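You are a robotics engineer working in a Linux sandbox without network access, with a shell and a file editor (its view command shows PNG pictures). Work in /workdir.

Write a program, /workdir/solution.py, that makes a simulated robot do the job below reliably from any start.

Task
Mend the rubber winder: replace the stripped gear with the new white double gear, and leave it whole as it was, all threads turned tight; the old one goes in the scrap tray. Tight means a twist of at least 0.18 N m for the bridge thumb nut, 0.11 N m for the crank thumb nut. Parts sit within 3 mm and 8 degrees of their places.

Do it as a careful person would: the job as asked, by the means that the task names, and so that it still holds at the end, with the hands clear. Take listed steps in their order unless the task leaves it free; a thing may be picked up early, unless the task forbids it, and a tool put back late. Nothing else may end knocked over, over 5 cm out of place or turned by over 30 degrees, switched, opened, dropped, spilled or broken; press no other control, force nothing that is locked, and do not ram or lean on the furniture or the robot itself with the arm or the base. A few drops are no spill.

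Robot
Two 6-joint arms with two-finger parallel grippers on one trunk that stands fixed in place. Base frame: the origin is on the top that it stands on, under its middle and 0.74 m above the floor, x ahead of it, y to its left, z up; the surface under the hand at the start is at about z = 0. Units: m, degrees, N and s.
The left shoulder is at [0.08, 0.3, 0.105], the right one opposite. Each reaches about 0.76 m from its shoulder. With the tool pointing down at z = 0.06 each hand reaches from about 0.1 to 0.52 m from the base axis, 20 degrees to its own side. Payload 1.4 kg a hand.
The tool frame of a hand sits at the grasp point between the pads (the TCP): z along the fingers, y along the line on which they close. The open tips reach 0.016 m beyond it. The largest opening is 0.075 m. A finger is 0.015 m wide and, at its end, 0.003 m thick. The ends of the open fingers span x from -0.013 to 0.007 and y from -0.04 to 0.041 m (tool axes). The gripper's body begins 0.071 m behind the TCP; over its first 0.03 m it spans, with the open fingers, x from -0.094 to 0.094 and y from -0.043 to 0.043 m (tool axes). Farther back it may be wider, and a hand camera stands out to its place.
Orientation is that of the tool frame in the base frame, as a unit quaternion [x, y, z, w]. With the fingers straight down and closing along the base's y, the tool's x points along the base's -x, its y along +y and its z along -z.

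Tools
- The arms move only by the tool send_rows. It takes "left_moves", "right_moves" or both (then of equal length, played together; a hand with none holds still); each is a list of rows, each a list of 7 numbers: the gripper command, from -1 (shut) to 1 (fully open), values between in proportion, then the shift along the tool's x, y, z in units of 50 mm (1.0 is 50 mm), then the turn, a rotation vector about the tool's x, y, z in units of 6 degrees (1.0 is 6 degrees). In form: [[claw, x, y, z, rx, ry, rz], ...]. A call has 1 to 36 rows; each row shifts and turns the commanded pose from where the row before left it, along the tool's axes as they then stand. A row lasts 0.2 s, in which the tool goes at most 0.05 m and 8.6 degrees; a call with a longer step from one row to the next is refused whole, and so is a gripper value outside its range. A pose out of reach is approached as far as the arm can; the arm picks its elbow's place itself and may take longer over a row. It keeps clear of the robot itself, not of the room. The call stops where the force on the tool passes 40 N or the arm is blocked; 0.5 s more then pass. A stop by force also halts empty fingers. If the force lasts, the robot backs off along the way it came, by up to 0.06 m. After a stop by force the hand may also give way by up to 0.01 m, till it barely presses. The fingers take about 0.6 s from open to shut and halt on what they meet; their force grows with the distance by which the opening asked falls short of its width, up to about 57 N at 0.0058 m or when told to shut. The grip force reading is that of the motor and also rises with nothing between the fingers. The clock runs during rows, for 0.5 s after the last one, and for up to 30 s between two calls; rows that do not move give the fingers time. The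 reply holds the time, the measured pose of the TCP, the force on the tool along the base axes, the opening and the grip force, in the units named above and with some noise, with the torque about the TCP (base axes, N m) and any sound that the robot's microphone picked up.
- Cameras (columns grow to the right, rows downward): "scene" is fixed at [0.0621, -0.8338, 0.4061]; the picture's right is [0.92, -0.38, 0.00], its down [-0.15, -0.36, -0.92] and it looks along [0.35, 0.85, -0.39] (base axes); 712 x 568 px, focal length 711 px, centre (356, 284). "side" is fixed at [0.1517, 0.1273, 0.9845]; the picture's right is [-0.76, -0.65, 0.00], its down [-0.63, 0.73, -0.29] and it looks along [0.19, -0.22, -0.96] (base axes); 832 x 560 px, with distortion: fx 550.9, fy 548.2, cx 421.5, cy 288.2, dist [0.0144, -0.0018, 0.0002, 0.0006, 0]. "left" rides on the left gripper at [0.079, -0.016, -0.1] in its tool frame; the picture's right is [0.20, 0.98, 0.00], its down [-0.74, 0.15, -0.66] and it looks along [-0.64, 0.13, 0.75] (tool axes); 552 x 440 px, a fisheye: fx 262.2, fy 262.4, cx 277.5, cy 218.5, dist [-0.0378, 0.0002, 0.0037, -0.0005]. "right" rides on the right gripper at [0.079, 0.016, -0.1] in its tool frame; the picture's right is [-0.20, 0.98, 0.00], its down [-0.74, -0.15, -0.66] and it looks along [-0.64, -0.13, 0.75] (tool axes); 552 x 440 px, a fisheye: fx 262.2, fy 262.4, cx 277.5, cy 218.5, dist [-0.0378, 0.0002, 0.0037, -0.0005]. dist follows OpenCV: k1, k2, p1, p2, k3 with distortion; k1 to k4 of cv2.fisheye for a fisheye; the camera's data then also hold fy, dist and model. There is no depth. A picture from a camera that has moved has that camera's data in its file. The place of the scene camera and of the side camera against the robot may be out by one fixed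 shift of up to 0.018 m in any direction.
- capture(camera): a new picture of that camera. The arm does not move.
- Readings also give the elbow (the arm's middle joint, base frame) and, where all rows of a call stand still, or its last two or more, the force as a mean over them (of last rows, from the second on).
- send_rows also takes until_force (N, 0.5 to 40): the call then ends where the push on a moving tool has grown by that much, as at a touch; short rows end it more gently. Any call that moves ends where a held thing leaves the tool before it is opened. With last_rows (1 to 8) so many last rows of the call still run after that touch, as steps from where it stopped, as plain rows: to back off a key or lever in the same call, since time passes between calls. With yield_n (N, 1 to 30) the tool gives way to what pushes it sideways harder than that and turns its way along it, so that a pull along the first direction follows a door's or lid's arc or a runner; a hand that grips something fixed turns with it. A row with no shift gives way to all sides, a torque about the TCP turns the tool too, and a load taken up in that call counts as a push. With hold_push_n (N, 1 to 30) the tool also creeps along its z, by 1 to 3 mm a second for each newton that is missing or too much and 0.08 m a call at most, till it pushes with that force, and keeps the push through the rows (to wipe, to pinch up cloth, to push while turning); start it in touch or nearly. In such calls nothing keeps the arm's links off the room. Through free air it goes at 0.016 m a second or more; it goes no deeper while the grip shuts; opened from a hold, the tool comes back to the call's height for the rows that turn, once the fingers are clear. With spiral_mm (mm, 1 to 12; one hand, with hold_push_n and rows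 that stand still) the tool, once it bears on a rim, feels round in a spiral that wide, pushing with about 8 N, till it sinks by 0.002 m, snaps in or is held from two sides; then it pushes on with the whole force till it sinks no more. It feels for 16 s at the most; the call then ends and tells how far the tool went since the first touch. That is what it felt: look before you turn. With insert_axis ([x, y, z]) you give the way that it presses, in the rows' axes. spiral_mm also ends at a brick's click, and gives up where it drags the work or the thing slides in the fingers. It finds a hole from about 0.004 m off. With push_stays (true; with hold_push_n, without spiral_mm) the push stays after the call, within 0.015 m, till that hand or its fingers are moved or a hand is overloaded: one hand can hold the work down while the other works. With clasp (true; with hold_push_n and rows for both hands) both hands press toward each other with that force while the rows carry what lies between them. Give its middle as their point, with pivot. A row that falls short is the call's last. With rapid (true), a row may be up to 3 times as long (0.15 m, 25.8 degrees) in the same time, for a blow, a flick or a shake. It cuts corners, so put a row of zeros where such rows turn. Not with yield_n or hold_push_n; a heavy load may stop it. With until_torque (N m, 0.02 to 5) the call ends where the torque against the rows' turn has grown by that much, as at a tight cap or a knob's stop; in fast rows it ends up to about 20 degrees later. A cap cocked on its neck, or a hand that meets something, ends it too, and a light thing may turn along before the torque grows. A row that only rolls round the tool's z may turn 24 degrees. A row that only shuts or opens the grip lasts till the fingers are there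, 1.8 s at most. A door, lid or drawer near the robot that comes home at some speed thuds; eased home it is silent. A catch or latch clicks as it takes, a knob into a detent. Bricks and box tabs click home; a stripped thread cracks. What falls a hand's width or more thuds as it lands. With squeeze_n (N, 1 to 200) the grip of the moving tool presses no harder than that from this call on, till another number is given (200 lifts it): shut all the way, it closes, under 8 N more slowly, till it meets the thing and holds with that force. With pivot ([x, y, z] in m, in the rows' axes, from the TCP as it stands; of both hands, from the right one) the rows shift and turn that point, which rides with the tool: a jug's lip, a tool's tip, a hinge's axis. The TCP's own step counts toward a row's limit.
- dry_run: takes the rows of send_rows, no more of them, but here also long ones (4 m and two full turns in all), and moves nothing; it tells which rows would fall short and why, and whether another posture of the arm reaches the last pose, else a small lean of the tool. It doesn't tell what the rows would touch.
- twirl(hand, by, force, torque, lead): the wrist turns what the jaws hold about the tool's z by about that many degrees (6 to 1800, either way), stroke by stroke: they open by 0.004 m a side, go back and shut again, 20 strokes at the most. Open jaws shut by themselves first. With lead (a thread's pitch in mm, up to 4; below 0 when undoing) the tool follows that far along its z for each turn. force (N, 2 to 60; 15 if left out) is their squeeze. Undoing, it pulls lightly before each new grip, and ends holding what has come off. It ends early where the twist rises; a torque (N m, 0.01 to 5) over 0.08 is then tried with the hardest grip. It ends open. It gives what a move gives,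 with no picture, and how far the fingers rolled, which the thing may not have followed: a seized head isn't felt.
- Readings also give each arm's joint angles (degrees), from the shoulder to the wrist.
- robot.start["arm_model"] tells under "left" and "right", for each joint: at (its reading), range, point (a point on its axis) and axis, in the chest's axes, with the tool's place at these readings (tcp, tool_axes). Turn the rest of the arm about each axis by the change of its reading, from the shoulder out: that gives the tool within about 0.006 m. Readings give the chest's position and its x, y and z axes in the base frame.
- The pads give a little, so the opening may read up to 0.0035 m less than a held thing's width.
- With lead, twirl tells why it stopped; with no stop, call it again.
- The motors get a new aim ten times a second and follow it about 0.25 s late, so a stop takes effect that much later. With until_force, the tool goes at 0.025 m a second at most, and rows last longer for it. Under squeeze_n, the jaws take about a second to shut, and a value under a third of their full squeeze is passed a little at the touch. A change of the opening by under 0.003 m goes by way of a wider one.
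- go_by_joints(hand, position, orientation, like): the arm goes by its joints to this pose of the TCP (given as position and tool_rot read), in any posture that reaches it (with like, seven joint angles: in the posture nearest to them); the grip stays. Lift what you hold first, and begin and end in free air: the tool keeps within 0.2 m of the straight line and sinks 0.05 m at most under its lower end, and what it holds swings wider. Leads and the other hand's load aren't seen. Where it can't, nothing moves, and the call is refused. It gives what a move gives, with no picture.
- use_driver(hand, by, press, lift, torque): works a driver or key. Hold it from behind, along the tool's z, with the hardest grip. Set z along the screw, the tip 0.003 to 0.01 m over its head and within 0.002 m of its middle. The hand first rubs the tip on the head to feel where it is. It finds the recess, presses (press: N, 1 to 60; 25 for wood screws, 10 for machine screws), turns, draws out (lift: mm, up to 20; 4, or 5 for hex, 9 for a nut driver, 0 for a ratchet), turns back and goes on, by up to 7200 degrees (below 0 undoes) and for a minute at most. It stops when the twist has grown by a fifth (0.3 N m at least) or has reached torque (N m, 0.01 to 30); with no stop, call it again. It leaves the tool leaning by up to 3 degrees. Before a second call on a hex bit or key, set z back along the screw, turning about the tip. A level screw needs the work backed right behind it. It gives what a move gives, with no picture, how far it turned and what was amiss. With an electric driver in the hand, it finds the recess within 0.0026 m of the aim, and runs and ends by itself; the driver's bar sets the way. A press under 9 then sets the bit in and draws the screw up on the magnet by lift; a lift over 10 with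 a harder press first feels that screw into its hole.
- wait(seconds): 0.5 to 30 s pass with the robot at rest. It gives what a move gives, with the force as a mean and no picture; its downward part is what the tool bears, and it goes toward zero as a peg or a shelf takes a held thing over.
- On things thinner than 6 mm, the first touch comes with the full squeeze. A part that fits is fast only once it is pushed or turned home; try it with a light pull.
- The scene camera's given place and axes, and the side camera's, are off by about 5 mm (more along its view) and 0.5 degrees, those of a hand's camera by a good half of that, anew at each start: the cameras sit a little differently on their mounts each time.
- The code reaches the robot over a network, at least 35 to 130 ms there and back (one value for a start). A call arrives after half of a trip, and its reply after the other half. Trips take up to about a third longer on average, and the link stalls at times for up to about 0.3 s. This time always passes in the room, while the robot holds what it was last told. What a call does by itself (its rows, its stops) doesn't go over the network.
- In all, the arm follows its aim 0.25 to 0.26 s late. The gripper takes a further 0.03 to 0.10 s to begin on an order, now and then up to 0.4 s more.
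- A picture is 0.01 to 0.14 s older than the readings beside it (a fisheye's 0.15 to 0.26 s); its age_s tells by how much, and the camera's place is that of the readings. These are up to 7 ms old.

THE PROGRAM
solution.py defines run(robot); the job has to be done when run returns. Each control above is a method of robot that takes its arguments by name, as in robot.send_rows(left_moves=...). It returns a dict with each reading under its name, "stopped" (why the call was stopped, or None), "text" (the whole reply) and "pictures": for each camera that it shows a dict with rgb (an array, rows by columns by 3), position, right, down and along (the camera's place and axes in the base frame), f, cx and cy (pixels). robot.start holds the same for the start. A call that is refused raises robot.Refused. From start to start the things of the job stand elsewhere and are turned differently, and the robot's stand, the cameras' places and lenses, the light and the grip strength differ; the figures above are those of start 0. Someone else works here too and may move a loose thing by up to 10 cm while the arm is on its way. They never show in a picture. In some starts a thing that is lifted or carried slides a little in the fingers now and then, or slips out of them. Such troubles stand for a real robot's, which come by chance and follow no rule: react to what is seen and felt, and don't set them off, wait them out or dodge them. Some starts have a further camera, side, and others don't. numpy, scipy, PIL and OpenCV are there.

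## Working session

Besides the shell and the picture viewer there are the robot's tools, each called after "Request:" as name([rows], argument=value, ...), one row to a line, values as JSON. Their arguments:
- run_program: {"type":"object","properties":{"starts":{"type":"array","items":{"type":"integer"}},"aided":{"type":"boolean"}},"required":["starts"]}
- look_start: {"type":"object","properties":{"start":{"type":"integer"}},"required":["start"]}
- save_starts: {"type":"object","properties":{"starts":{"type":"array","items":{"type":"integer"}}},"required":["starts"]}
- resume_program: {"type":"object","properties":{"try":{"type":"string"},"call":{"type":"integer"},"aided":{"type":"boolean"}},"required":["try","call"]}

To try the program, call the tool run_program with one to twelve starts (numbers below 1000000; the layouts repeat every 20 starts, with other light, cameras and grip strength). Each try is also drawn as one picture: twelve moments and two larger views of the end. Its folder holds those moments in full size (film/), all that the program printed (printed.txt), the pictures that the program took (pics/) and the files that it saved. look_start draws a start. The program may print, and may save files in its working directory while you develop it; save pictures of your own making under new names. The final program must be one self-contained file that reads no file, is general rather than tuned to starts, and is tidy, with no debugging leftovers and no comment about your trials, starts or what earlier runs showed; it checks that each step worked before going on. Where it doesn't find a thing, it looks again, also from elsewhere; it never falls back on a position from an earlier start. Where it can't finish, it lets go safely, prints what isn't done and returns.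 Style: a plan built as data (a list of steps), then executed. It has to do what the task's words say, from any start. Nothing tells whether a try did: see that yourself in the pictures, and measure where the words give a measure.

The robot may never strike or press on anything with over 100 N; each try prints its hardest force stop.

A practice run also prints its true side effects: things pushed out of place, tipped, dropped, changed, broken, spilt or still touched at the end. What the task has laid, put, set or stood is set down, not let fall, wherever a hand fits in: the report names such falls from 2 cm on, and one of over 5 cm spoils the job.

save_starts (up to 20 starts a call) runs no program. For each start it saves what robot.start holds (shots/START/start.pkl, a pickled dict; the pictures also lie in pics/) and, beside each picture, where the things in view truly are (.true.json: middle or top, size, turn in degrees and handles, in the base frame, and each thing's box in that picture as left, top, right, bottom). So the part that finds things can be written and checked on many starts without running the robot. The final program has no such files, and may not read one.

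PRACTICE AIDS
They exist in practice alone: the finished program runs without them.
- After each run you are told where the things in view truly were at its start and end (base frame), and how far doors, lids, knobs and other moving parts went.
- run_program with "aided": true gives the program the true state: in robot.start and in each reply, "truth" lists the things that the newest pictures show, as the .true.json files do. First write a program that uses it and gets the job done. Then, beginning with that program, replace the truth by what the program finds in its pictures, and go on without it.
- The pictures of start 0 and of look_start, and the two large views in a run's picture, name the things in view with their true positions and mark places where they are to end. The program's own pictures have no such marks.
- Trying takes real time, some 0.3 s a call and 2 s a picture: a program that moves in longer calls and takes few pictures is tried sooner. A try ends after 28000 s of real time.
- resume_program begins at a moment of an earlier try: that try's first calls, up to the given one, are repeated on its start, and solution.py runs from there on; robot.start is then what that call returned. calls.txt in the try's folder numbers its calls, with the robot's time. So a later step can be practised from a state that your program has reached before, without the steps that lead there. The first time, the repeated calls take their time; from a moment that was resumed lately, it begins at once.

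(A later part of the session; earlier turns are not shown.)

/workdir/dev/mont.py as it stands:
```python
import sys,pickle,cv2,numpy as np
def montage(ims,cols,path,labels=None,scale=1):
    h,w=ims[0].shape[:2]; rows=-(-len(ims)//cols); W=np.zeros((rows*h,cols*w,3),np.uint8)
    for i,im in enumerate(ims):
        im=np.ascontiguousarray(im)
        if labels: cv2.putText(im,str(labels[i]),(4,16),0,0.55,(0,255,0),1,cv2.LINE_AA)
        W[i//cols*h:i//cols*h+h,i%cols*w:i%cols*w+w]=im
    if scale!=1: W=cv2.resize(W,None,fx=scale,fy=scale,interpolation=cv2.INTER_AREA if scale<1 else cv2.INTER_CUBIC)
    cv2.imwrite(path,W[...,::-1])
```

```bash
cd /workdir; cat src/d_hand.py
```

```text
# ---------------------------------------------------------------- hands

class Hand:
    """One arm with its camera. The readings are some degrees off, so the hand learns from each
    picture of the mat where it truly is; and its joints drag, so each is led ahead of its goal."""
    RUN_UP = np.radians([1.2, 1.5, 1.5, 1.6, 1.6, 1.6])
    SLUGGISH = np.array([0, 0, 0, 0.45, 0.45, 0.45])

    def __init__(self, robot, side):
        self.robot, self.side = robot, side
        self.chain = Chain(robot.start, side)
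        self.take(robot.start)
        self.aim = self.reported
        self.claw = 1.0
        self.mount = inverse(self.reported) @ View(robot.start["pictures"][side]).reported
        self.base = np.eye(4)
        self.offsets = np.zeros(6)
        self.fixes = []
        self.drag = np.radians([0.25, 0.95, 0.7, 0.55, 0.6, 0.6])
        self.sag = np.zeros(6)
        self.load, self.grasp = None, np.eye(4)

    def take(self, reply):
        def reading(name):
            return np.array(reply[f"{self.side}_{name}"])

        self.reply = reply
        self.reported = frame(Rotation.from_quat(reading("tool_rot")).as_matrix(), reading("position") * 1e3)
        self.joints = self.chain.solve(self.reported, np.radians(reading("joint angles"))[Chain.JOINTS])
        self.opening = float(reading("opening")) * 1e3
        self.twist = float(reading("wrist_torque") @ self.reported[:3, 2])

    def pose_at(self, joints):
        return self.base @ self.chain.forward(joints + self.offsets)[0]

    @property
    def pose(self):
        return self.pose_at(self.joints)

    def bearing(self, place):
        """The yaw at which the camera is on the shoulder's side, and the distance from the shoulder."""
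        x, y = place[:2] - apply(self.base, self.chain.points[SWING])[:2]
        return np.degrees(np.arctan2(y, x)), np.hypot(x, y)

    def bodies(self, tool, opening=None):
        """The gripper and what it holds, as convex bodies."""
        held = self.load.shape.bodies(tool @ self.grasp) if self.load else []
        return held + gripper(tool, opening or max(self.opening, 37.5 * (self.claw + 1)))

    def resting_joints(self, tool):
        """Joint angles from which those for a pose are easily found."""
        bearing = self.bearing(tool[:3, 3])[0]
        return np.radians([bearing, 20, 90, 70, 90, wrap(bearing - yaw_of(tool))])

    def joints_for(self, goal, near):
        """The readings at which the tool is at `goal`, leaning outward if the wrist bends no farther."""
        limit = self.chain.high[PITCH] - np.radians(1.8) + self.offsets[PITCH]
        near = self.chain.solve(inverse(self.base) @ goal, near + self.offsets, limit) - self.offsets
        margin = np.radians(1.0)
        if (near < self.chain.low + margin).any() or (near > self.chain.high - margin).any():
            raise Trouble("a place is out of reach")
        return near

    def line(self, start, goal, step=30.0):
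        """Joint angles, row by row, along a straight line from the angles `start` to a pose."""
        first = self.pose_at(start)
        way = gap(first, goal)
        count = int(np.ceil(max(np.linalg.norm(way[:3]) / step, np.degrees(np.linalg.norm(way[3:])) / 7, 1)))
        path = [start]
        for k in range(1, count + 1):
            path.append(self.joints_for(moved(first, way * k / count), path[-1]))
        return path[1:]

    def rows_to(self, aims, rapid=False):
        rows, longest = [], np.array([48, np.radians(8.4)]) * (3 if rapid else 1)
        for aim in aims:
            way = gap(self.aim, aim)
            count = max(1, int(np.ceil((np.linalg.norm(way.reshape(2, 3), axis=1) / longest).max())))
            for _ in range(count):
                step = np.r_[way[:3] @ self.aim[:3, :3] / 50, np.degrees(way[3:] @ self.aim[:3, :3]) / 6] / count
                rows.append([self.claw, *step])
                self.aim = moved(self.aim, way / count)
        return rows

    def rows_along(self, path, rapid=False):
        """Rows that follow joint angles, each joint led by its drag and the wrist by its sluggishness."""
        aims, trailing = [], self.joints
        self.sense = np.zeros(6)
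        for joints, coming in zip(path, path[1:] + path[-1:]):
            joints = joints + self.SLUGGISH * (coming - joints)
            under_way = np.abs(joints - trailing) > np.radians(0.08)
            self.sense = np.where(under_way, np.sign(joints - trailing), self.sense)
            trailing = np.where(under_way, joints, trailing)
            aims.append(self.chain.forward(joints + self.sag + self.sense * self.drag)[0])
        return self.rows_to(aims + aims[-1:], rapid)

    def jaw_rows(self, opening):
        self.claw = float(np.clip(opening / 37.5 - 1, -1, 1))
        return [[self.claw, 0, 0, 0, 0, 0, 0]]

    def send(self, rows, **options):
        rows = [[float(number) for number in row] for row in rows]
        for first in range(0, len(rows), 36):
            self.take(self.robot.send_rows(**{f"{self.side}_moves": rows[first:first + 36]}, **options))
            self.note("send")
            if self.reply["stopped"]:
                self.aim = self.reported
                raise Trouble(f"the {self.side} arm was stopped: {self.reply['stopped']}")

    def drive(self, path, learn=False):
        """Follows joint angles; in free air, what the joints fall short by is kept for the next time."""
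        self.send(self.rows_along(path))
        self.note("drive", path=path, learn=learn, sense=self.sense, sag=self.sag.copy())
        if learn:
            short = np.clip(path[-1] - self.joints, -0.015, 0.015) * (self.sense != 0)
            self.sag = np.clip(self.sag + 0.35 * short, -0.025, 0.025)

    def go(self, *goals, step=30.0):
        path = [self.joints]
        for goal in goals:
            path += self.line(path[-1], goal, step)
        self.drive(path[1:])

    def run_up(self, joints, which):
        """A short run that ends at `joints`: a joint that sticks cannot make a tiny step."""
        return [joints - self.RUN_UP * which * share for share in (1, 1, 0.7, 0.4, 0.17, 0)]

    def lifted(self, joints, height):
        """The joint angles with the shoulder alone turned to lift the tool by `height`."""
        rate = self.chain.forward(joints + self.offsets)[1][2, SHOULDER]
        return joints + np.eye(6)[SHOULDER] * height / rate

    def hover(self, goal, height, *via):
        """Goes by the poses `via` to where lowering the shoulder by `height` leads to `goal`."""
        path = [self.joints]
        for pose in via:
            path += self.line(path[-1], pose)
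        last = self.run_up(self.lifted(self.joints_for(goal, path[-1]), height), 1)
        self.drive(path[1:] + self.line(path[-1], self.pose_at(last[0])) + last[1:], learn=True)

    def solve_partly(self, goal, point, joints, free):
        """Turns only the joints `free` to bring a point in tool axes to its place at `goal`: with the
        shoulder alone to its height; with the wrist too, to the place itself and to the goal's heading."""
        wanted = [2] if len(free) == 1 else [0, 1, 2, 5]
        goal, joints = inverse(self.base) @ goal @ at(*point), joints.copy()
        for _ in range(4):
            pose, slope = self.chain.forward(joints + self.offsets)
            slope[:3] += np.cross(slope[3:].T, pose[:3, :3] @ point).T
            joints[free] += np.linalg.solve(slope[np.ix_(wanted, free)], gap(pose @ at(*point), goal)[wanted])
        return joints

    def line_up(self, goal, point, height, slack, heading_slack=1.5):
        """Brings the hand to where the shoulder alone lowers `point` (in tool axes) to its place at
        `goal`. True if it was there already, within `slack` each way and `heading_slack`."""
        for attempt in range(5):
            end = self.joints_for(goal, self.joints)
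            off = np.abs(self.lifted(end, height) - self.joints) > np.radians([0.6, 0.7, 1.0, 99, 99, 99])
            end[:3] = np.where(off, end, self.joints)[:3]
            end = self.solve_partly(goal, point, end, [SHOULDER, PITCH, YAW, ROLL])
            if end[PITCH] > self.chain.high[PITCH] - np.radians(0.8):
                end, off[:3] = self.joints_for(goal, self.joints), True
            end = self.lifted(end, height)
            allowed = [slack / 240, slack / 190, min(np.radians(heading_slack), slack / 60)]
            off[3:] = np.abs(end - self.joints)[3:] > allowed
            self.note("miss", miss=gap(self.pose_at(self.solve_partly(goal, point, self.joints, [1])) @ at(*point), goal @ at(*point)), off=off)
            if not off.any():
                return attempt == 0
            self.drive(self.run_up(np.where(off, end, self.joints), off), learn=True)
        return False

    def lower(self, goal, point, beyond=0.0):
        """Lowers the shoulder alone, so that friction keeps the other joints lined up."""
        end = self.solve_partly(raised(goal, -beyond), point, self.joints, [SHOULDER])
        count = int(np.clip(np.degrees(np.abs(end - self.joints).max()) / 0.5, 3, 10))
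        self.drive([self.joints + (end - self.joints) * k / count for k in range(1, count + 1)], learn=not beyond)

    def grip(self, opening=None, squeeze=None):
        """Eases the arm where it stands and sets the jaws; with no opening, they shut."""
        rows = self.rows_along([self.joints])[:-1] + self.jaw_rows(opening or 0.0) * 2
        self.send(rows, **({"squeeze_n": squeeze} if squeeze else {}))

    def swing_rows(self, place, start, end, speed=80.0):
        """Rows that turn the upright tool about its z, from one yaw to another, as it moves to `place`."""
        first, count = self.pose[:3, 3], int(np.ceil(abs(end - start) / (0.2 * speed))) + 1
        shares = np.arange(1, count + 1) / count
        path = [self.joints]
        for share in shares - np.sin(2 * np.pi * shares) / (4 * np.pi):
            goal = tool_at(*first + (place - first) * min(1.0, 3 * share), start + (end - start) * share)
            path.append(self.joints_for(goal, path[-1]))
        return self.rows_along(path[1:], rapid=True)

    def picture(self):
        view = View(self.robot.capture(camera=self.side)["pictures"][self.side])
        view.pose = self.pose @ self.mount
        return view

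    def look(self):
        """Takes a picture and learns from the mat in it where the hand is."""
        view = self.picture()
        pose = view.fit_to_mat(view.pose, inverse(self.mount)[:3, 3])
        self.note("look", view=view, fit=pose)
        view.placed = pose is not None
        if view.placed:
            view.pose = pose
            self.fixes.append((self.joints, pose))
            self.calibrate()
        return view

    def calibrate(self):
        """Fits the arm's base and joint offsets to all pictures, then the offsets to the newest."""
        tools = [(joints, pose @ inverse(self.mount)) for joints, pose in self.fixes[-60:]]
        scale = np.array([1, 1, 1, 200, 200, 200.0])
        for _ in range(2):
            slopes, misses = [], []
            for joints, tool in tools:
                pose, slope = self.chain.forward(joints + self.offsets)
                slopes.append(np.hstack([np.eye(6)[:, :3], slope]) * scale[:, None])
                misses.append(gap(pose, inverse(self.base) @ tool) * scale)
            slopes.append(np.eye(9)[3:] * 30)
            misses.append(-self.offsets * 30)
            step = np.linalg.lstsq(np.vstack(slopes), np.concatenate(misses), rcond=None)[0]
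            self.base, self.offsets = self.base @ at(*step[:3]), self.offsets + step[3:]
        joints, tool = tools[-1]
        self.offsets = self.chain.solve(inverse(self.base) @ tool, joints + self.offsets) - joints

    def note(self, *args, **data):
        pass
```

```bash
cd /workdir; cat src/e_job.py
```

```text
# ---------------------------------------------------------------- the parts

class Part:
    """A loose thing. `home` is its place on the winder and `pose` where it is thought to be. It is
    gripped with the fingertips `tips` above its underside, where it is `width` wide, with the tool at
    a yaw of `heading` to it; a turn by `period` (0: any turn) leaves it as it was. Going down onto the
    winder, its underside meets the first pin at the height `first` and a close fit at `snug`."""

    def __init__(self, name, shape, home, width, tips, first, snug=None, heading=0, lean=0, period=0):
        self.name, self.shape, self.home, self.pose = name, shape, home, home
        self.width, self.tips, self.heading, self.lean, self.period = width, tips, heading, lean, period
        self.first, self.snug = first, snug or first

    @property
    def on_winder(self):
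        return self.pose is not None and np.linalg.norm((self.pose - self.home)[:2, 3]) < 8 < self.pose[2, 3] - 40

    def grip(self, pose, yaw):
        """The tool's pose for gripping the part at `pose`, as near to `yaw` as the part allows."""
        turned = wrap(self.heading + yaw_of(pose) - yaw, self.period) if self.period else 0
        tool = pose @ tool_at(0, 0, self.tips, yaw + turned - yaw_of(pose), self.lean) @ at(0, 0, -TIP)
        return raised(tool, max(0.0, MAT_Z + 1 - apply(tool, FINGERTIP)[2]))


FINGERTIP = np.array([0, 0, TIP])


def make_parts():
    gear = dict(home=at(0, 10, 53), width=22.5, tips=10, first=91, heading=72, lean=8, period=36)
    parts = [Part("crank nut", thumb_nut(BLACK, 10.9), at(0, -30, 116), 22, 3.5, 132),
             Part("left nut", thumb_nut(BRASS, 12.9), at(0, 76, 88.5), 26, 3.5, 105),
             Part("right nut", thumb_nut(BRASS, 12.9), at(0, -78, 88.5), 26, 3.5, 105),
             Part("crank", CRANK, at(0, -30, 88.5), 20, 10, 132, 111, heading=90, lean=17, period=360),
             Part("bridge", BRIDGE, at(0, -1, 83.5), 36, -6, 132, 105, heading=90, lean=8, period=360),
             Part("spacer", SPACER, at(0, 10, 73), 13, 1.5, 91, heading=70, lean=6),
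             Part("drive gear", DRIVE_GEAR, at(0, -30, 53), 17, 20, 132, heading=20, lean=15, period=180),
             Part("old gear", double_gear(TAN), **gear),
             Part("new gear", double_gear(WHITE), **gear),
             Part("tray", TRAY, at(-30, 330, MAT_Z), 0, 0, 0, period=180)]
    return {part.name: part for part in parts}


def reddish(rgb):
    red, green, blue = np.moveaxis(rgb, -1, 0)
    return (red > 1.7 * green) & (red > 1.5 * blue) & (green < 1.45 * blue + 8) & (red > 45)


def find_winder(view):
    """The grid square, as a shift, in which the red bridge and deck cover most red pixels."""
    pixels = np.argwhere(reddish(view.rgb)[::2, ::2])[:, ::-1] * 2.0
    sight = view.rays(pixels) @ view.pose[:3, :3].T
    sight = sight[sight[:, 2] < -0.4]
    shifts = np.stack(np.meshgrid(np.arange(-8, 9), np.arange(-12, 13)), -1).reshape(-1, 2) * GRID_STEP
    covered = np.zeros((len(shifts), len(sight)), bool)
    for z, half_width in ((88.5, 18), (83.5, 18), (53, 31), (48, 31)):
        hits = view.pose[:2, 3] + sight[:, :2] * (z - view.pose[2, 3]) / sight[:, 2:]
        covered |= (np.abs(hits - shifts[:, None] - [0, -1]) < [half_width + 1, 91]).all(-1)
    counts = covered.sum(1)
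    return shifts[counts.argmax()] if counts.max() > max(300, 0.6 * len(sight)) else None


# ---------------------------------------------------------------- finding things

class Bench:
    """What is known of the things on the mat, and the ways of finding them and getting round them."""
    LOOKOUTS = [(-50, -150), (-50, -280), (-40, -20), (-50, 110), (40, -230), (30, 30), (-50, 250), (-130, -150)]

    def __init__(self, robot):
        self.right, self.left = Hand(robot, "right"), Hand(robot, "left")
        self.parts = make_parts()
        self.parts["new gear"].pose = None

    def standing(self, *but):
        held = self.right.load, self.left.load
        return [part for part in self.parts.values() if part.pose is not None and part not in held + but]

    def summits(self, *but):
        return np.vstack([FIXTURES.summit] + [apply(part.pose, part.shape.summit) for part in self.standing(*but)])

    def screens(self, hand, part):
        """The bodies that may hide a part from the hand's camera."""
        bodies = fingers(hand.pose, hand.opening) + FIXTURES.bodies(np.eye(4))
        if hand.load not in (None, part):
            bodies += hand.load.shape.bodies(hand.pose @ hand.grasp)
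        return bodies + [body for other in self.standing(part) for body in other.shape.bodies(other.pose)]

    def travel(self, hand, goal, height):
        """Goes over all that is in the way to where lowering the shoulder by `height` leads to `goal`."""
        start, end, summits, joints = hand.pose, raised(goal, height), self.summits(), hand.joints
        count = int(max(np.linalg.norm((end - start)[:2, 3]) / 24, abs(yaw_of(end) - yaw_of(start)) / 7, 1))
        poses = [between(start, end, k / count) for k in range(count + 1)]
        heights = []
        for pose in poses:
            near = summits[np.linalg.norm(summits[:, :2] - pose[:2, 3], axis=1) < 170]
            rise = 0.0
            for _ in range(3):
                joints = hand.joints_for(raised(pose, rise), joints)
                rise += max(0.0, -headroom(near, hand.bodies(hand.pose_at(joints)), 14))
            heights.append(pose[2, 3] + rise)
        heights = np.minimum(np.maximum.accumulate(heights), np.maximum.accumulate(heights[::-1])[::-1])
        heights = ndimage.maximum_filter1d(heights, 3)
        hand.hover(goal, height, *(raised(pose, z - pose[2, 3]) for pose, z in zip(poses, heights)))

    def match(self, hand, view, part, pose, reach=4.5, swing=6):
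        """The part's pose near the given one, or None if the picture does not show it there."""
        shape, bodies, ways = part.shape, self.screens(hand, part), freedom([1, 1, 1, 0, 0, 1])
        yaws = around(swing, 45 / shape.radius) if part.period else [0]
        if np.linalg.norm((pose - part.home)[:2, 3]) < 8 and pose[2, 3] > 48:
            pose = at(*part.home[:2, 3], pose[2, 3], yaw_of(pose))
            pose = shape.search(view, variants(pose, ways, around(0.6, 0.6), around(0.6, 0.6), around(reach, 0.7), yaws), bodies)
            pose, score = shape.refine(view, pose, freedom([0.15, 0.15, 2, 0.4, 0.4, 3 * bool(part.period)]), bodies)
        else:
            pose = shape.search(view, variants(pose, ways, around(reach, 0.9), around(reach, 0.9), [0], yaws), bodies)
            pose, score = shape.refine(view, pose, freedom([2, 2, 0, 0, 0, 3 * bool(part.period)]), bodies)
        colour = shape.coloured(view, pose, bodies)
        hand.note("match", part=part.name, at=pose, score=score, colour=colour)
        return pose if score > 0.4 and (colour is None or colour > 0.5) else None

    def spot(self, hand, view, part):
        """Seeks a part all over the mat, as far as one picture shows it."""
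        for pose in part.shape.candidates(view, self.screens(hand, part)):
            pose = self.match(hand, view, part, pose, 5.4, 90 if part.period in (36, 180) and part.first else 6)
            if pose is not None:
                return pose
        return None

    def seek(self, hand, part):
        """Looks for a part from one place after another, beginning near where it was."""
        near = np.array([-55, -160]) if part.pose is None else part.pose[:2, 3]
        part.pose = None
        lookouts = sorted(self.LOOKOUTS + [tuple(near)], key=lambda place: np.linalg.norm(place - near))
        for place in lookouts:
            yaw, distance = hand.bearing(np.array(place))
            if 150 < distance < 450:
                self.travel(hand, tool_at(*place, 130, yaw, 10), 0)
                part.pose = self.spot(hand, hand.look(), part)
                if part.pose is not None:
                    return
        raise Trouble(f"the {part.name} is not to be found")


# ---------------------------------------------------------------- the job

class Job(Bench):
    """The steps of the plan. Each one raises Trouble unless it has seen or felt that it worked."""
    HOVER = 16

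    def survey(self, _):
        hand = self.right
        hand.go(tool_at(*hand.pose[:2, 3], 190))
        for place in ((255, -200), (230, -120), (250, -280), (300, -200)):
            hand.go(tool_at(*place, 190, 0, 8))
            view = hand.picture()
            pose = view.fit_to_mat(at(-330, 170, 0) @ view.pose, inverse(hand.mount)[:3, 3])
            if pose is not None:
                view.pose = pose
                shift = find_winder(view)
                if shift is not None:
                    break
        else:
            raise Trouble("the winder is not to be seen")
        pose = at(*-shift, 0) @ pose
        hand.base = at(*(pose @ inverse(hand.mount) - hand.pose)[:2, 3], 0)
        hand.fixes.append((hand.joints, pose))
        hand.calibrate()
        self.seek(hand, self.parts["new gear"])
        self.set_mount(hand, ((-60, -200), (20, -250), (60, -170)))
        self.left.base = hand.base

    def set_mount(self, hand, places):
        shifts = []
        for place in places:
            self.travel(hand, tool_at(*place, 90, hand.bearing(np.array(place))[0]), 0)
            shifts.append(fit_mount(hand.look(), hand.mount, hand.opening)[0][:3, 3])
        hand.mount = frame(hand.mount[:3, :3], np.median(shifts, 0))
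        hand.calibrate()

    # ------------------------------------------------------------ picking up

    def is_free(self, hand, tool, opening, summits, margin):
        """Whether the hand can take a pose with its wrist not at its limit, and touch nothing."""
        if headroom(summits, hand.bodies(tool, opening), margin) < 0:
            return False
        try:
            joints = hand.joints_for(tool, hand.resting_joints(tool))
        except Trouble:
            return False
        return joints[PITCH] < hand.chain.high[PITCH] - np.radians(4)

    def heading_for(self, hand, part):
        """The yaw from which the part is best gripped where it stands."""
        bearing = hand.bearing(part.pose[:3, 3])[0]
        if part.on_winder:
            return part.heading or bearing
        summits = self.summits(part)
        for yaw in bearing + np.array([0, 30, -30, 60, -60, 90, -90]):
            if self.is_free(hand, part.grip(part.pose, yaw), part.width + 14, summits, 5):
                return yaw
        return bearing

    def reach_for(self, hand, part, yaw=None):
        """Brings the open jaws round a part, finding it first if it is not where it was."""
        hand.claw = (part.width + 14) / 37.5 - 1
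        for attempt in range(4):
            if attempt or part.pose is None:
                self.seek(hand, part)
            heading = self.heading_for(hand, part) if yaw is None else yaw
            self.travel(hand, part.grip(part.pose, heading), self.HOVER)
            for tries in range(4):
                pose = self.match(hand, hand.look(), part, part.pose)
                if pose is None:
                    break
                part.pose, goal = pose, part.grip(pose, heading)
                if hand.line_up(goal, FINGERTIP, self.HOVER, 1.2) or tries == 3:
                    hand.lower(goal, FINGERTIP, 0.7)
                    return
        raise Trouble(f"the {part.name} keeps getting lost")

    def close_on(self, hand, part):
        hand.grip()
        if not -4 < hand.opening - part.width < 2:
            hand.grip(part.width + 14)
            raise Trouble(f"the jaws missed the {part.name}")
        pose = self.match(hand, hand.look(), part, part.pose, 3.6)
        part.pose = part.pose if pose is None else pose
        hand.load, hand.grasp = part, inverse(hand.pose) @ part.pose

    def check_grasp(self, hand):
        """Looks at the held part, and follows it if it has slid in the fingers."""
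        part, view = hand.load, hand.look()
        if hand.opening < part.width - 5:
            hand.load = None
            raise Trouble(f"the {part.name} has slipped out")
        pose, bodies = hand.pose @ hand.grasp, fingers(hand.pose, hand.opening)
        pads, spins = inverse(hand.grasp) @ at(0, 0, 8), bool(part.period)
        kept, kept_score = part.shape.refine(view, pose, freedom([0.2, 0.2, 0.1, 0.2, 0.2, 0.5 * spins], pads), bodies)
        slid = variants(pose, freedom([1, 0, 1, 0, 1, 0], pads), around(3, 1.5), 4 + around(8, 0.8), around(12, 2))
        slid = part.shape.search(view, slid, bodies)
        slid, slid_score = part.shape.refine(view, slid, freedom([1, 0.5, 2, 1, 3, 2 * spins], pads), bodies)
        hand.note("grasp", part=part.name, was=pose, kept=kept, slid=slid, scores=(kept_score, slid_score))
        part.pose = slid if slid_score > kept_score + 0.12 else kept
        hand.grasp = inverse(hand.pose) @ part.pose
        return view

    def fetch(self, hand, part):
        """Ends with the part in the hand, clear of what it stood on."""
        if hand.load is not part:
            self.reach_for(hand, part)
            self.close_on(hand, part)
        clear = part.first + 4 if part.on_winder else part.pose[2, 3] + 16
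        start = hand.pose
        for extra in (5, 12, 20):
            hand.go(raised(start, max(0, clear - (start @ hand.grasp)[2, 3]) + extra), step=6)
            self.check_grasp(hand)
            if part.pose[2, 3] > clear:
                return
        raise Trouble(f"the {part.name} does not come free")

    # ------------------------------------------------------------ setting down

    def let_go(self, hand):
        """Opens the jaws, lifts them off and looks at how the part stands."""
        part = hand.load
        part.pose, hand.load = hand.pose @ hand.grasp, None
        hand.grip(part.width + 12)
        hand.go(raised(hand.pose, self.HOVER + 6), step=6)
        return hand.look()

    def turned_for(self, hand, pose, yaw, period=0):
        """The pose turned about its z, by whole periods, to bring the holding tool nearest to `yaw`."""
        turned = wrap(yaw - yaw_of(pose @ inverse(hand.grasp)))
        return pose @ at(0, 0, 0, turned - wrap(turned, period) if period else turned)

    def free_spot(self, hand, part, grasp, hands=None):
        """The nearest place on the mat where the part can be set down and picked up again."""
        summits = self.summits(part)
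        if self.trestles is not None and part.name != "bridge":
            summits = np.vstack([summits, apply(raised(self.trestles, 14), BRIDGE.summit)])
        loose = summits[len(FIXTURES.summit):]
        for place in sorted(MAT_POINTS, key=lambda place: np.linalg.norm(place[:2] - hand.pose[:2, 3])):
            if all(200 < each.bearing(place)[1] < 410 for each in hands or [hand]):
                yaw = hand.bearing(place)[0] - yaw_of(inverse(grasp))
                pose = at(*place, yaw)
                outline, bodies = apply(pose, part.shape.summit), part.shape.bodies(pose)
                if (outline[:, 0].min() > -135 and np.abs(outline[:, 1]).max() < 420
                        and headroom(summits, bodies, 14) > 0 and headroom(loose, bodies, 28) > 0
                        and self.is_free(hand, pose @ inverse(grasp), part.width + 14, summits, 14)):
                    return pose
        raise Trouble(f"there is no room for the {part.name}")

    def set_down(self, hand, pose):
        part = hand.load
        self.travel(hand, pose @ inverse(hand.grasp), 26)
        self.check_grasp(hand)
        goal, point = pose @ inverse(hand.grasp), hand.grasp[:3, 3]
        hand.line_up(goal, point, 26, 3, 4)
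        hand.lower(goal, point, 2.5)
        view = self.let_go(hand)
        part.pose = at(*part.pose[:2, 3], pose[2, 3], yaw_of(part.pose))
        found = self.match(hand, view, part, part.pose)
        if found is None:
            raise Trouble(f"the {part.name} does not stand as it was put")
        part.pose = found

    def thread(self, hand, home, seat):
        """Brings the held part over its pins and slides it down to the height `seat`."""
        part = hand.load
        entry, height = raised(home, part.snug - home[2, 3]), part.first - part.snug + 9
        for _ in range(5):
            self.travel(hand, entry @ inverse(hand.grasp), height)
            for _ in range(5):
                self.check_grasp(hand)
                goal, point = entry @ inverse(hand.grasp), hand.grasp[:3, 3]
                if hand.line_up(goal, point, height, 0.55, 0.5 if part.shape is BRIDGE else 1.5):
                    break
            hand.lower(goal, point, 6)
            self.check_grasp(hand)
            hand.note("probe", part=part.name, off=gap(entry, part.pose))
            if part.pose[2, 3] < part.snug - 3.2:
                break
            self.fetch(hand, part)
        else:
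            raise Trouble(f"the {part.name} does not go onto its pin")
        goal = raised(home, seat - home[2, 3] - 2) @ inverse(hand.grasp)
        hand.go(goal, step=4)
        for angle in (4, -4, 8, -8, 0):
            hand.note("seat", part=part.name, off=gap(home, hand.pose @ hand.grasp))
            if (hand.pose @ hand.grasp)[2, 3] < seat + 2:
                return
            hand.go(raised(home @ at(0, 0, 0, angle if part.shape is not BRIDGE else angle / 4), seat - home[2, 3] - 2) @ inverse(hand.grasp), step=4)
        raise Trouble(f"the {part.name} does not go home")

    # ------------------------------------------------------------ steps

    trestles = None

    def park(self, part):
        hand, bridge = self.right, self.parts["bridge"]
        nuts = [self.parts["left nut"], self.parts["right nut"]]
        self.fetch(hand, part)
        if part in nuts:
            if self.trestles is None:
                self.trestles = self.free_spot(hand, bridge, inverse(bridge.grip(np.eye(4), 90)))
            spot = self.trestles @ at(0, -50 if part is nuts[1] else 50, 0)
            spot = self.turned_for(hand, spot, hand.bearing(spot[:3, 3])[0])
        elif part is bridge:
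            left, right = (nut.pose[:3, 3] for nut in nuts)
            spot = at(*(left + right) / 2 + 14 * UP, np.degrees(np.arctan2(*(left - right)[:2] * [-1, 1])))
        else:
            spot = self.free_spot(hand, part, hand.grasp, [hand, self.left] if part.name == "old gear" else None)
        self.set_down(hand, spot)

    def rest_crank(self, part):
        hand = self.right
        self.fetch(hand, part)
        rest, height = at(-30, 170, 21), 9
        for _ in range(5):
            self.travel(hand, rest @ inverse(hand.grasp), height)
            for _ in range(5):
                self.check_grasp(hand)
                goal, point = rest @ inverse(hand.grasp), hand.grasp[:3, 3]
                if hand.line_up(goal, point, height, 0.7):
                    break
            hand.lower(goal, point, 6)
            hand.note("probe", part=part.name, off=gap(rest, hand.pose @ hand.grasp))
            if (hand.pose @ hand.grasp)[2, 3] < 21 - 3.2:
                break
        else:
            raise Trouble("the crank does not go onto its rest")
        hand.go(raised(rest, -14) @ inverse(hand.grasp), step=4)
        view = self.let_go(hand)
        part.pose = self.match(hand, view, part, at(-30, 170, MAT_Z))

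    def put_on(self, part):
        hand = self.right
        self.fetch(hand, part)
        home = self.turned_for(hand, part.home, part.heading or hand.bearing(part.home[:3, 3])[0], part.period)
        seat = part.home[2, 3] + (6 if part.name.endswith("nut") else 0)
        self.thread(hand, home, seat)
        view = self.let_go(hand)
        found = self.match(hand, view, part, part.pose)
        if found is None or found[2, 3] > seat + 2:
            raise Trouble(f"the {part.name} does not sit in its place")
        part.pose = found

    def scrap(self, part):
        hand, tray = self.left, self.parts["tray"]
        self.travel(self.right, tool_at(-60, -230, 130), 0)
        hand.go(raised(hand.pose, 40))
        hand.look()
        self.set_mount(hand, ((-60, 400), (40, 380), (40, 250)))
        self.seek(hand, tray)
        self.fetch(hand, part)
        spot = raised(tray.pose, 4)
        self.set_down(hand, self.turned_for(hand, spot, hand.bearing(spot[:3, 3])[0]))
        self.travel(hand, tool_at(0, 400, 150), 0)

    # ------------------------------------------------------------ nuts

    def sweep(self, hand, nut):
        """The widest range of yaws through which the open jaws can turn round a nut."""
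        bearing, summits = hand.bearing(nut.home[:3, 3])[0], self.summits(nut)
        yaws = bearing + around(105, 5)
        free = [headroom(summits[summits[:, 2] > nut.home[2, 3] + 19], gripper(nut.grip(nut.home, yaw), nut.width + 11), 2) > 0 for yaw in yaws]
        runs = ndimage.label(free)[0]
        yaws = yaws[runs == np.bincount(runs)[1:].argmax() + 1]
        return yaws[0], yaws[-1]

    def stroke(self, hand, nut, start, end, squeeze):
        """Swings the open jaws back to one yaw, grips the nut and turns it to the other."""
        place = nut.grip(nut.pose, start)[:3, 3] + 1.5 * UP
        hand.send(hand.jaw_rows(nut.width + 11) + hand.swing_rows(place, yaw_of(hand.pose), start), rapid=True)
        rise = (end - start) / 360
        hand.send(hand.jaw_rows(nut.width - squeeze) + hand.swing_rows(place + rise * UP, start, end), rapid=True)
        nut.pose = raised(nut.pose, np.clip(nut.pose[2, 3] + rise - nut.home[2, 3], 0, 6.2) + nut.home[2, 3] - nut.pose[2, 3])

    def nut_height(self, hand, nut):
        pose = self.match(hand, hand.look(), nut, nut.pose, 2.1)
        nut.pose = nut.pose if pose is None else pose
        return nut.pose[2, 3] - nut.home[2, 3]

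    def unscrew(self, nut):
        hand = self.right
        low, high = self.sweep(hand, nut)
        self.reach_for(hand, nut, low)
        nut.home = at(*nut.pose[:3, 3])
        needed = int(np.ceil(6.15 * 360 / (high - low)))
        for count in range(needed + 8):
            self.stroke(hand, nut, low, high, 5 if count == 0 else 2.8)
            if count % 3 == 0:
                self.nut_height(hand, nut)
            if count + 1 >= needed:
                hand.grip(nut.width - 4)
                start = hand.pose
                hand.go(raised(start, 8), step=4)
                if hand.pose[2, 3] > start[2, 3] + 3.5:
                    nut.pose = raised(nut.pose, hand.pose[2, 3] - start[2, 3])
                    self.close_on(hand, nut)
                    return
        raise Trouble(f"the {nut.name} does not come off")
```

```bash
cd /workdir; cat solution.py dev/harness.py dev/data.py dev/ov.py
```

```text
import sys; sys.path.insert(0,'/workdir/dev')
from harness import *
from core import *
def say(h,nut,*a):
    ev(h.robot.n,*a,'tool y%.1f z%.1f'%(yaw_of(h.pose),h.pose[2,3]),'tw %.3f'%h.twist,'op %.1f gf %.1f'%(h.opening,h.reply['right_grip_force']),true_of(h.robot.truth,nut.name,nut.pose[:3,3]))
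def screw(job,nut):
    h=job.right; low,high=job.sweep(h,nut); job.reach_for(h,nut)
    for count in range(24):
        up=job.nut_height(h,nut); say(h,nut,'spin up %.2f'%up)
        if up<0.35: break
        job.stroke(h,nut,high,max(low,high-(up-0.1)*360),2.3)
    job.stroke(h,nut,high,high-1,-3)
    yaw=high-1; place=h.pose[:3,3]
    for force in (4,4,4,4,4,4,4,4,6,9,13,18,25):
        step=20 if force==4 else 10
        h.grip(None,force); h.send(h.swing_rows(place,yaw,yaw-step,15)); yaw-=step; tw=h.twist; h.look(); say(h,nut,'force',force,'asked %.1f'%yaw,'tw0 %.3f'%tw)
        if abs(tw)>0.55: break
    h.grip(nut.width+12,200); h.go(raised(h.pose,20)); job.nut_height(h,nut)
FULL=[('survey',None),('unscrew','crank nut'),('park','crank nut'),('rest_crank','crank'),('unscrew','left nut'),('park','left nut'),('unscrew','right nut'),('park','right nut'),
 ('park','bridge'),('park','spacer'),('park','drive gear'),('park','old gear'),('put_on','new gear'),('put_on','drive gear'),('put_on','spacer'),('put_on','bridge'),
 ('put_on','right nut'),(screw,'right nut'),('put_on','left nut'),(screw,'left nut'),('put_on','crank'),('put_on','crank nut'),(screw,'crank nut'),('scrap','old gear')]
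def run(robot):
    job=begin(robot)
    play(job,FULL if start_no()!=2 else [('survey',None),('unscrew','crank nut'),('put_on','crank nut'),(screw,'crank nut'),('unscrew','left nut'),('put_on','left nut'),(screw,'left nut')])
"""practice harness: counts calls, logs, pickles the job between steps"""
import pickle,os,sys,glob,types,numpy as np,time,traceback
np.set_printoptions(precision=2,suppress=True,linewidth=200)
def load_core():
    m=types.ModuleType('core'); sys.modules['core']=m
    src=''.join(open(f).read() for f in sorted(glob.glob('/workdir/src/[a-z]_*.py')))
    open('core_used.py','w').write(src) if 'runs' in os.getcwd() else None
    exec(compile(src,'core_used.py','exec'),m.__dict__); return m
core=load_core()
class Proxy:
    def __init__(s,robot,n=0): s._r=robot; s.n=n; s.start=robot.start; s.Refused=robot.Refused; s.t=0; s.truth=None; s.npic=0
    def __getattr__(s,k):
        if k.startswith('_'): raise AttributeError(k)
        f=getattr(s._r,k)
        def g(**kw):
            s.n+=1; r=f(**kw); s.t=r.get('t',s.t)
            if 'truth' in r: s.truth=r['truth']
            if k=='capture': s.pic=list(r['pictures'].values())[0]
            txt=r.get('text','')
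            if r.get('stopped') or any(w in txt for w in('hear','ound','thud','click','crack')): ev('%d SAYS %s | %s'%(s.n,r.get('stopped'),[l for l in txt.split('\n') if any(w in l for w in('hear','ound','thud','click','crack'))]))
            return r
        return g
    def __getstate__(s): return dict(n=s.n,t=s.t)
LOG=[]; STEP=['']; W0=[np.zeros(3)]
TN={'crank nut':'crank thumb nut','left nut':'bridge thumb nut','right nut':'bridge thumb nut','crank':'crank','bridge':'gear bridge','spacer':'spacer collar','drive gear':'drive gear','old gear':'stripped gear','new gear':'white double gear','tray':'scrap tray'}
def ev(*a):
    if 'runs' in os.getcwd():
        with open('events.txt','a') as f: print(*a,file=f)
def f1(v): return '['+' '.join('%.1f'%x for x in v)+']'
def brief(P): return '%s y%.1f t%.1f'%(f1(P[:3,3]),core.yaw_of(P),core.tilt_of(P))
def true_of(truth,name,near):
    c=[t for t in truth or [] if t['name']==TN[name] and 'centre' in t]
    if not c: return 'T?'
    t=min(c,key=lambda t:np.linalg.norm(np.array(t['centre'])*1e3+W0[0]-near)); p=np.array(t['centre'])*1e3+W0[0]
    if name=='crank': a=np.radians(t['yaw']+90); p[:2]-=25.5*np.array([-np.sin(a),np.cos(a)])
    return 'T[%.0f %.0f %.1f] y%.0f t%d'%(p[0],p[1],p[2]-t['size'][2]*500,core.wrap(t['yaw']+90),t['tilt'])
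D6=np.array([1,1,1,57.3,57.3,57.3])
def note(self,kind,**d):
    d.update(kind=kind,side=self.side,n=self.robot.n,t=self.robot.t,joints=self.joints,pose=self.pose,aim=self.aim,opening=self.opening,mount=self.mount,base=self.base,offsets=self.offsets,step=STEP[0],claw=self.claw,load=self.load and self.load.name,grasp=self.grasp,twist=self.twist)
    r=self.reply; d['F']=r.get(self.side+'_wrist_force'); d['Tq']=r.get(self.side+'_wrist_torque'); d['gf']=r.get(self.side+'_grip_force'); d['reported']=self.reported
    n=self.robot.n; truth=getattr(self.robot,'truth',None)
    if 'view' in d:
        d.pop('view'); d['pic']={k:v for k,v in self.robot.pic.items() if k!='rgb'}; d['truth']=truth
        if JOB: d['poses']={k:p.pose for k,p in JOB[0].parts.items()}
        if d['fit'] is None: ev(n,'NO GRID',brief(self.pose))
        else:
            c=core.gap(self.pose,d['fit']@core.inverse(self.mount))*D6
            if np.abs(c).max()>3.5: ev(n,'big correction',f1(c))
    elif kind=='match': ev(n,'match',d['part'],brief(d['at']),'s%.2f c%s'%(d['score'],d['colour'] and round(d['colour'],2)),true_of(truth,d['part'],d['at'][:3,3]))
    elif kind=='grasp':
        g=core.inverse(d['was'])@d['slid']
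        ev(n,'grasp',d['part'],brief(d['kept']),'s%.2f/%.2f'%d['scores'],'slid',f1(core.gap(d['was'],d['slid'])*D6),'op%.1f'%self.opening,true_of(truth,d['part'],d['kept'][:3,3]))
    elif kind in('probe','seat'): ev(n,kind,d['part'],f1(d['off']*D6),'F',d['F'])
    elif kind=='miss': ev(n,'   miss',f1(d['miss'][:2]),'%.1f'%np.degrees(d['miss'][5]),''.join('%d'%o for o in d['off']))
    elif kind=='say': ev(n,d['text'])
    LOG.append(d)
core.Hand.note=note; JOB=[]
def save(job,name):
    for h in (job.right,job.left): h.reply={k:v for k,v in h.reply.items() if k!='pictures'}
    shapes={k:p.shape for k,p in job.parts.items()}
    for p in job.parts.values(): p.shape=None
    pickle.dump(job,open('state_%d.pkl'%job.right.robot.n,'wb')); pickle.dump(LOG,open('log.pkl','wb'))
    for k,p in job.parts.items(): p.shape=shapes[k]
    ev('== %s: call %d t %.0f cpu %.0f'%(name,job.right.robot.n,job.right.robot.t,time.process_time())); STEP[0]=name
def origin(robot):
    c=[t['centre'] for t in robot.start.get('truth',[]) if t['name']=='winder frame']
    if c: W0[0]=-np.array([c[0][0],c[0][1],0])*1e3
def begin(robot):
    origin(robot); JOB[:]=[core.Job(Proxy(robot))]; return JOB[0]
def load(folder,n):
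    job=pickle.load(open(glob.glob('/workdir/runs/%s*/state_%d.pkl'%(folder,n))[0],'rb'))
    for k,p in core.make_parts().items():
        old=job.parts[k]; keep=old.pose,old.home; old.__dict__.update(p.__dict__); old.pose,old.home=keep
    return job
def resume(robot,folder,n):
    job=load(folder,n); p=Proxy(robot,n); origin(robot)
    job.right.robot=job.left.robot=p; JOB[:]=[job]
    for h in (job.right,job.left): h.take(robot.start) if h.side+'_position' in robot.start else 0
    return job
def err(h,G):
    return core.gap(G,h.pose)*D6
def start_no(): return int(os.getcwd().split('start')[-1])
def play(job,plan,tries=2):
    for step,name in plan:
        for k in range(tries):
            try:
                (getattr(job,step) if isinstance(step,str) else lambda p:step(job,p))(job.parts.get(name)); break
            except core.Trouble as e: ev(job.right.robot.n,'TROUBLE',e); print(job.right.robot.n,step,name,e)
            except Exception: save(job,'crash'); raise
        else: save(job,'gave up'); return False
        save(job,'%s %s'%(getattr(step,'__name__',step),name))
    print('done',job.right.robot.t); return True
from harness import *
from core import *
from mont import montage
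import json
def looks(run):
    d=glob.glob('/workdir/runs/%s'%(run if run.endswith('/') else run+'*'))[0]
    L=[e for e in pickle.load(open(d+'/log.pkl','rb')) if e['kind']=='look']
    fs=sorted(glob.glob(d+'/pics/*_right.json')+glob.glob(d+'/pics/*_left.json'),key=lambda f:int(f.split('/')[-1].split('_')[0]))
    js=[json.load(open(f)) for f in fs]; i=0
    for e in L:
        for k in range(i,len(fs)):
            if np.allclose(js[k]['position'],e['pic']['position'],atol=1e-6): e['file']=fs[k][:-5]+'.png'; i=k+1; break
    return L
def view_of(e):
    v=View(dict(e['pic'],rgb=cv2.imread(e['file'])[...,::-1])); v.pose=e['fit'] if e['fit'] is not None else e['pose']@e['mount']
    v.tool=v.pose@inverse(e['mount']); v.opening=e['opening']; return v
def rectify(v,centre,size,px,mode='top'):
    """ortho picture of plane z through centre (x up, y left), or a pinhole zoom (mode 'zoom')"""
    g=(np.arange(px)+.5)/px*size-size/2; a,b=np.meshgrid(g,g); c=np.array(centre,float)
    if mode=='top': ex,ey=np.array([0,-1.,0]),np.array([-1.,0,0])
    else:
        d=c-v.pose[:3,3]; d/=np.linalg.norm(d); ex=np.cross(d,UP); ex/=np.linalg.norm(ex); ey=np.cross(d,ex)
    P=c+a[...,None]*ex+b[...,None]*ey
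    im=cv2.remap(v.rgb,v.project(P).astype(np.float32),None,cv2.INTER_CUBIC)
    def to(Q):
        o=v.pose[:3,3]; n=np.cross(ex,ey); t=((c-o)@n)/((Q-o)@n); H=o+(Q-o)*t[:,None]-c
        return (np.c_[H@ex,H@ey]+size/2)/size*px-.5
    return np.clip(im,0,255).astype(np.uint8),to
def gamma(im,g=0.65): return (255*(im/255.)**g).astype(np.uint8)
def ticks(im,size,step=5):
    px=im.shape[0]; im=np.ascontiguousarray(im)
    for k in np.arange(-(size//2//step),size//2//step+1):
        p=int(round((k*step+size/2)/size*px)); l=8 if k%2==0 else 4
        cv2.line(im,(p,px//2-l//2),(p,px//2+l//2),(0,255,255),1); cv2.line(im,(px//2-l//2,p),(px//2+l//2,p),(0,255,255),1)
    return im
def overlay(v,shape,pose,bodies,size,px=500,g=0.65,centre=None,mode='zoom'):
    c=apply(pose,[0,0,shape.height/2]) if centre is None else apply(pose,centre)
    im,to=rectify(v,c,size,px,mode); im=np.ascontiguousarray(gamma(im,g))
    P,_=shape.edges(v,pose,bodies)
    for p in to(apply(pose,P)): cv2.circle(im,(int(p[0]*4),int(p[1]*4)),4,(0,255,0),-1,cv2.LINE_AA,2)
    return im
FLAT=np.diag([3,3,0,0,0,0.1])[[0,1,5]]
ALL=np.diag([3,3,3,.1,.1,.1])
def six(P): return np.r_[P[:3,3],np.degrees(turn_vector(P[:3,:3]))]
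from data import *
# ov.py run n[:name] ... : overlay the estimate at these calls
run=sys.argv[1]; d=glob.glob('/workdir/runs/%s'%run)[0]
L=pickle.load(open(d+'/log.pkl','rb')); K={e['n']:e for e in looks(run+'/')}; parts=make_parts(); ims=[];lab=[]
for a in sys.argv[2:]:
    n=int(a.split(':')[0]); e=K[n]; v=view_of(e); m=[x for x in L if x['n']==n and x['kind'] in('match','grasp')]
    name=a.split(':')[1].replace('_',' ') if ':' in a else m[0]['part']; S=parts[name].shape
    m=[x for x in m if x['part']==name]
    P=(m[0]['at'] if 'at' in m[0] else m[0]['kept']) if m else e['poses'][name]
    ims.append(overlay(v,S,P,fingers(v.tool,v.opening),max(50,2.3*S.radius if S is not CRANK else 110),400,centre=(0,25,25) if S is CRANK else None)); lab.append(a)
montage(ims,4 if len(ims)>3 else len(ims),'/workdir/pics/m1.png',lab)
```

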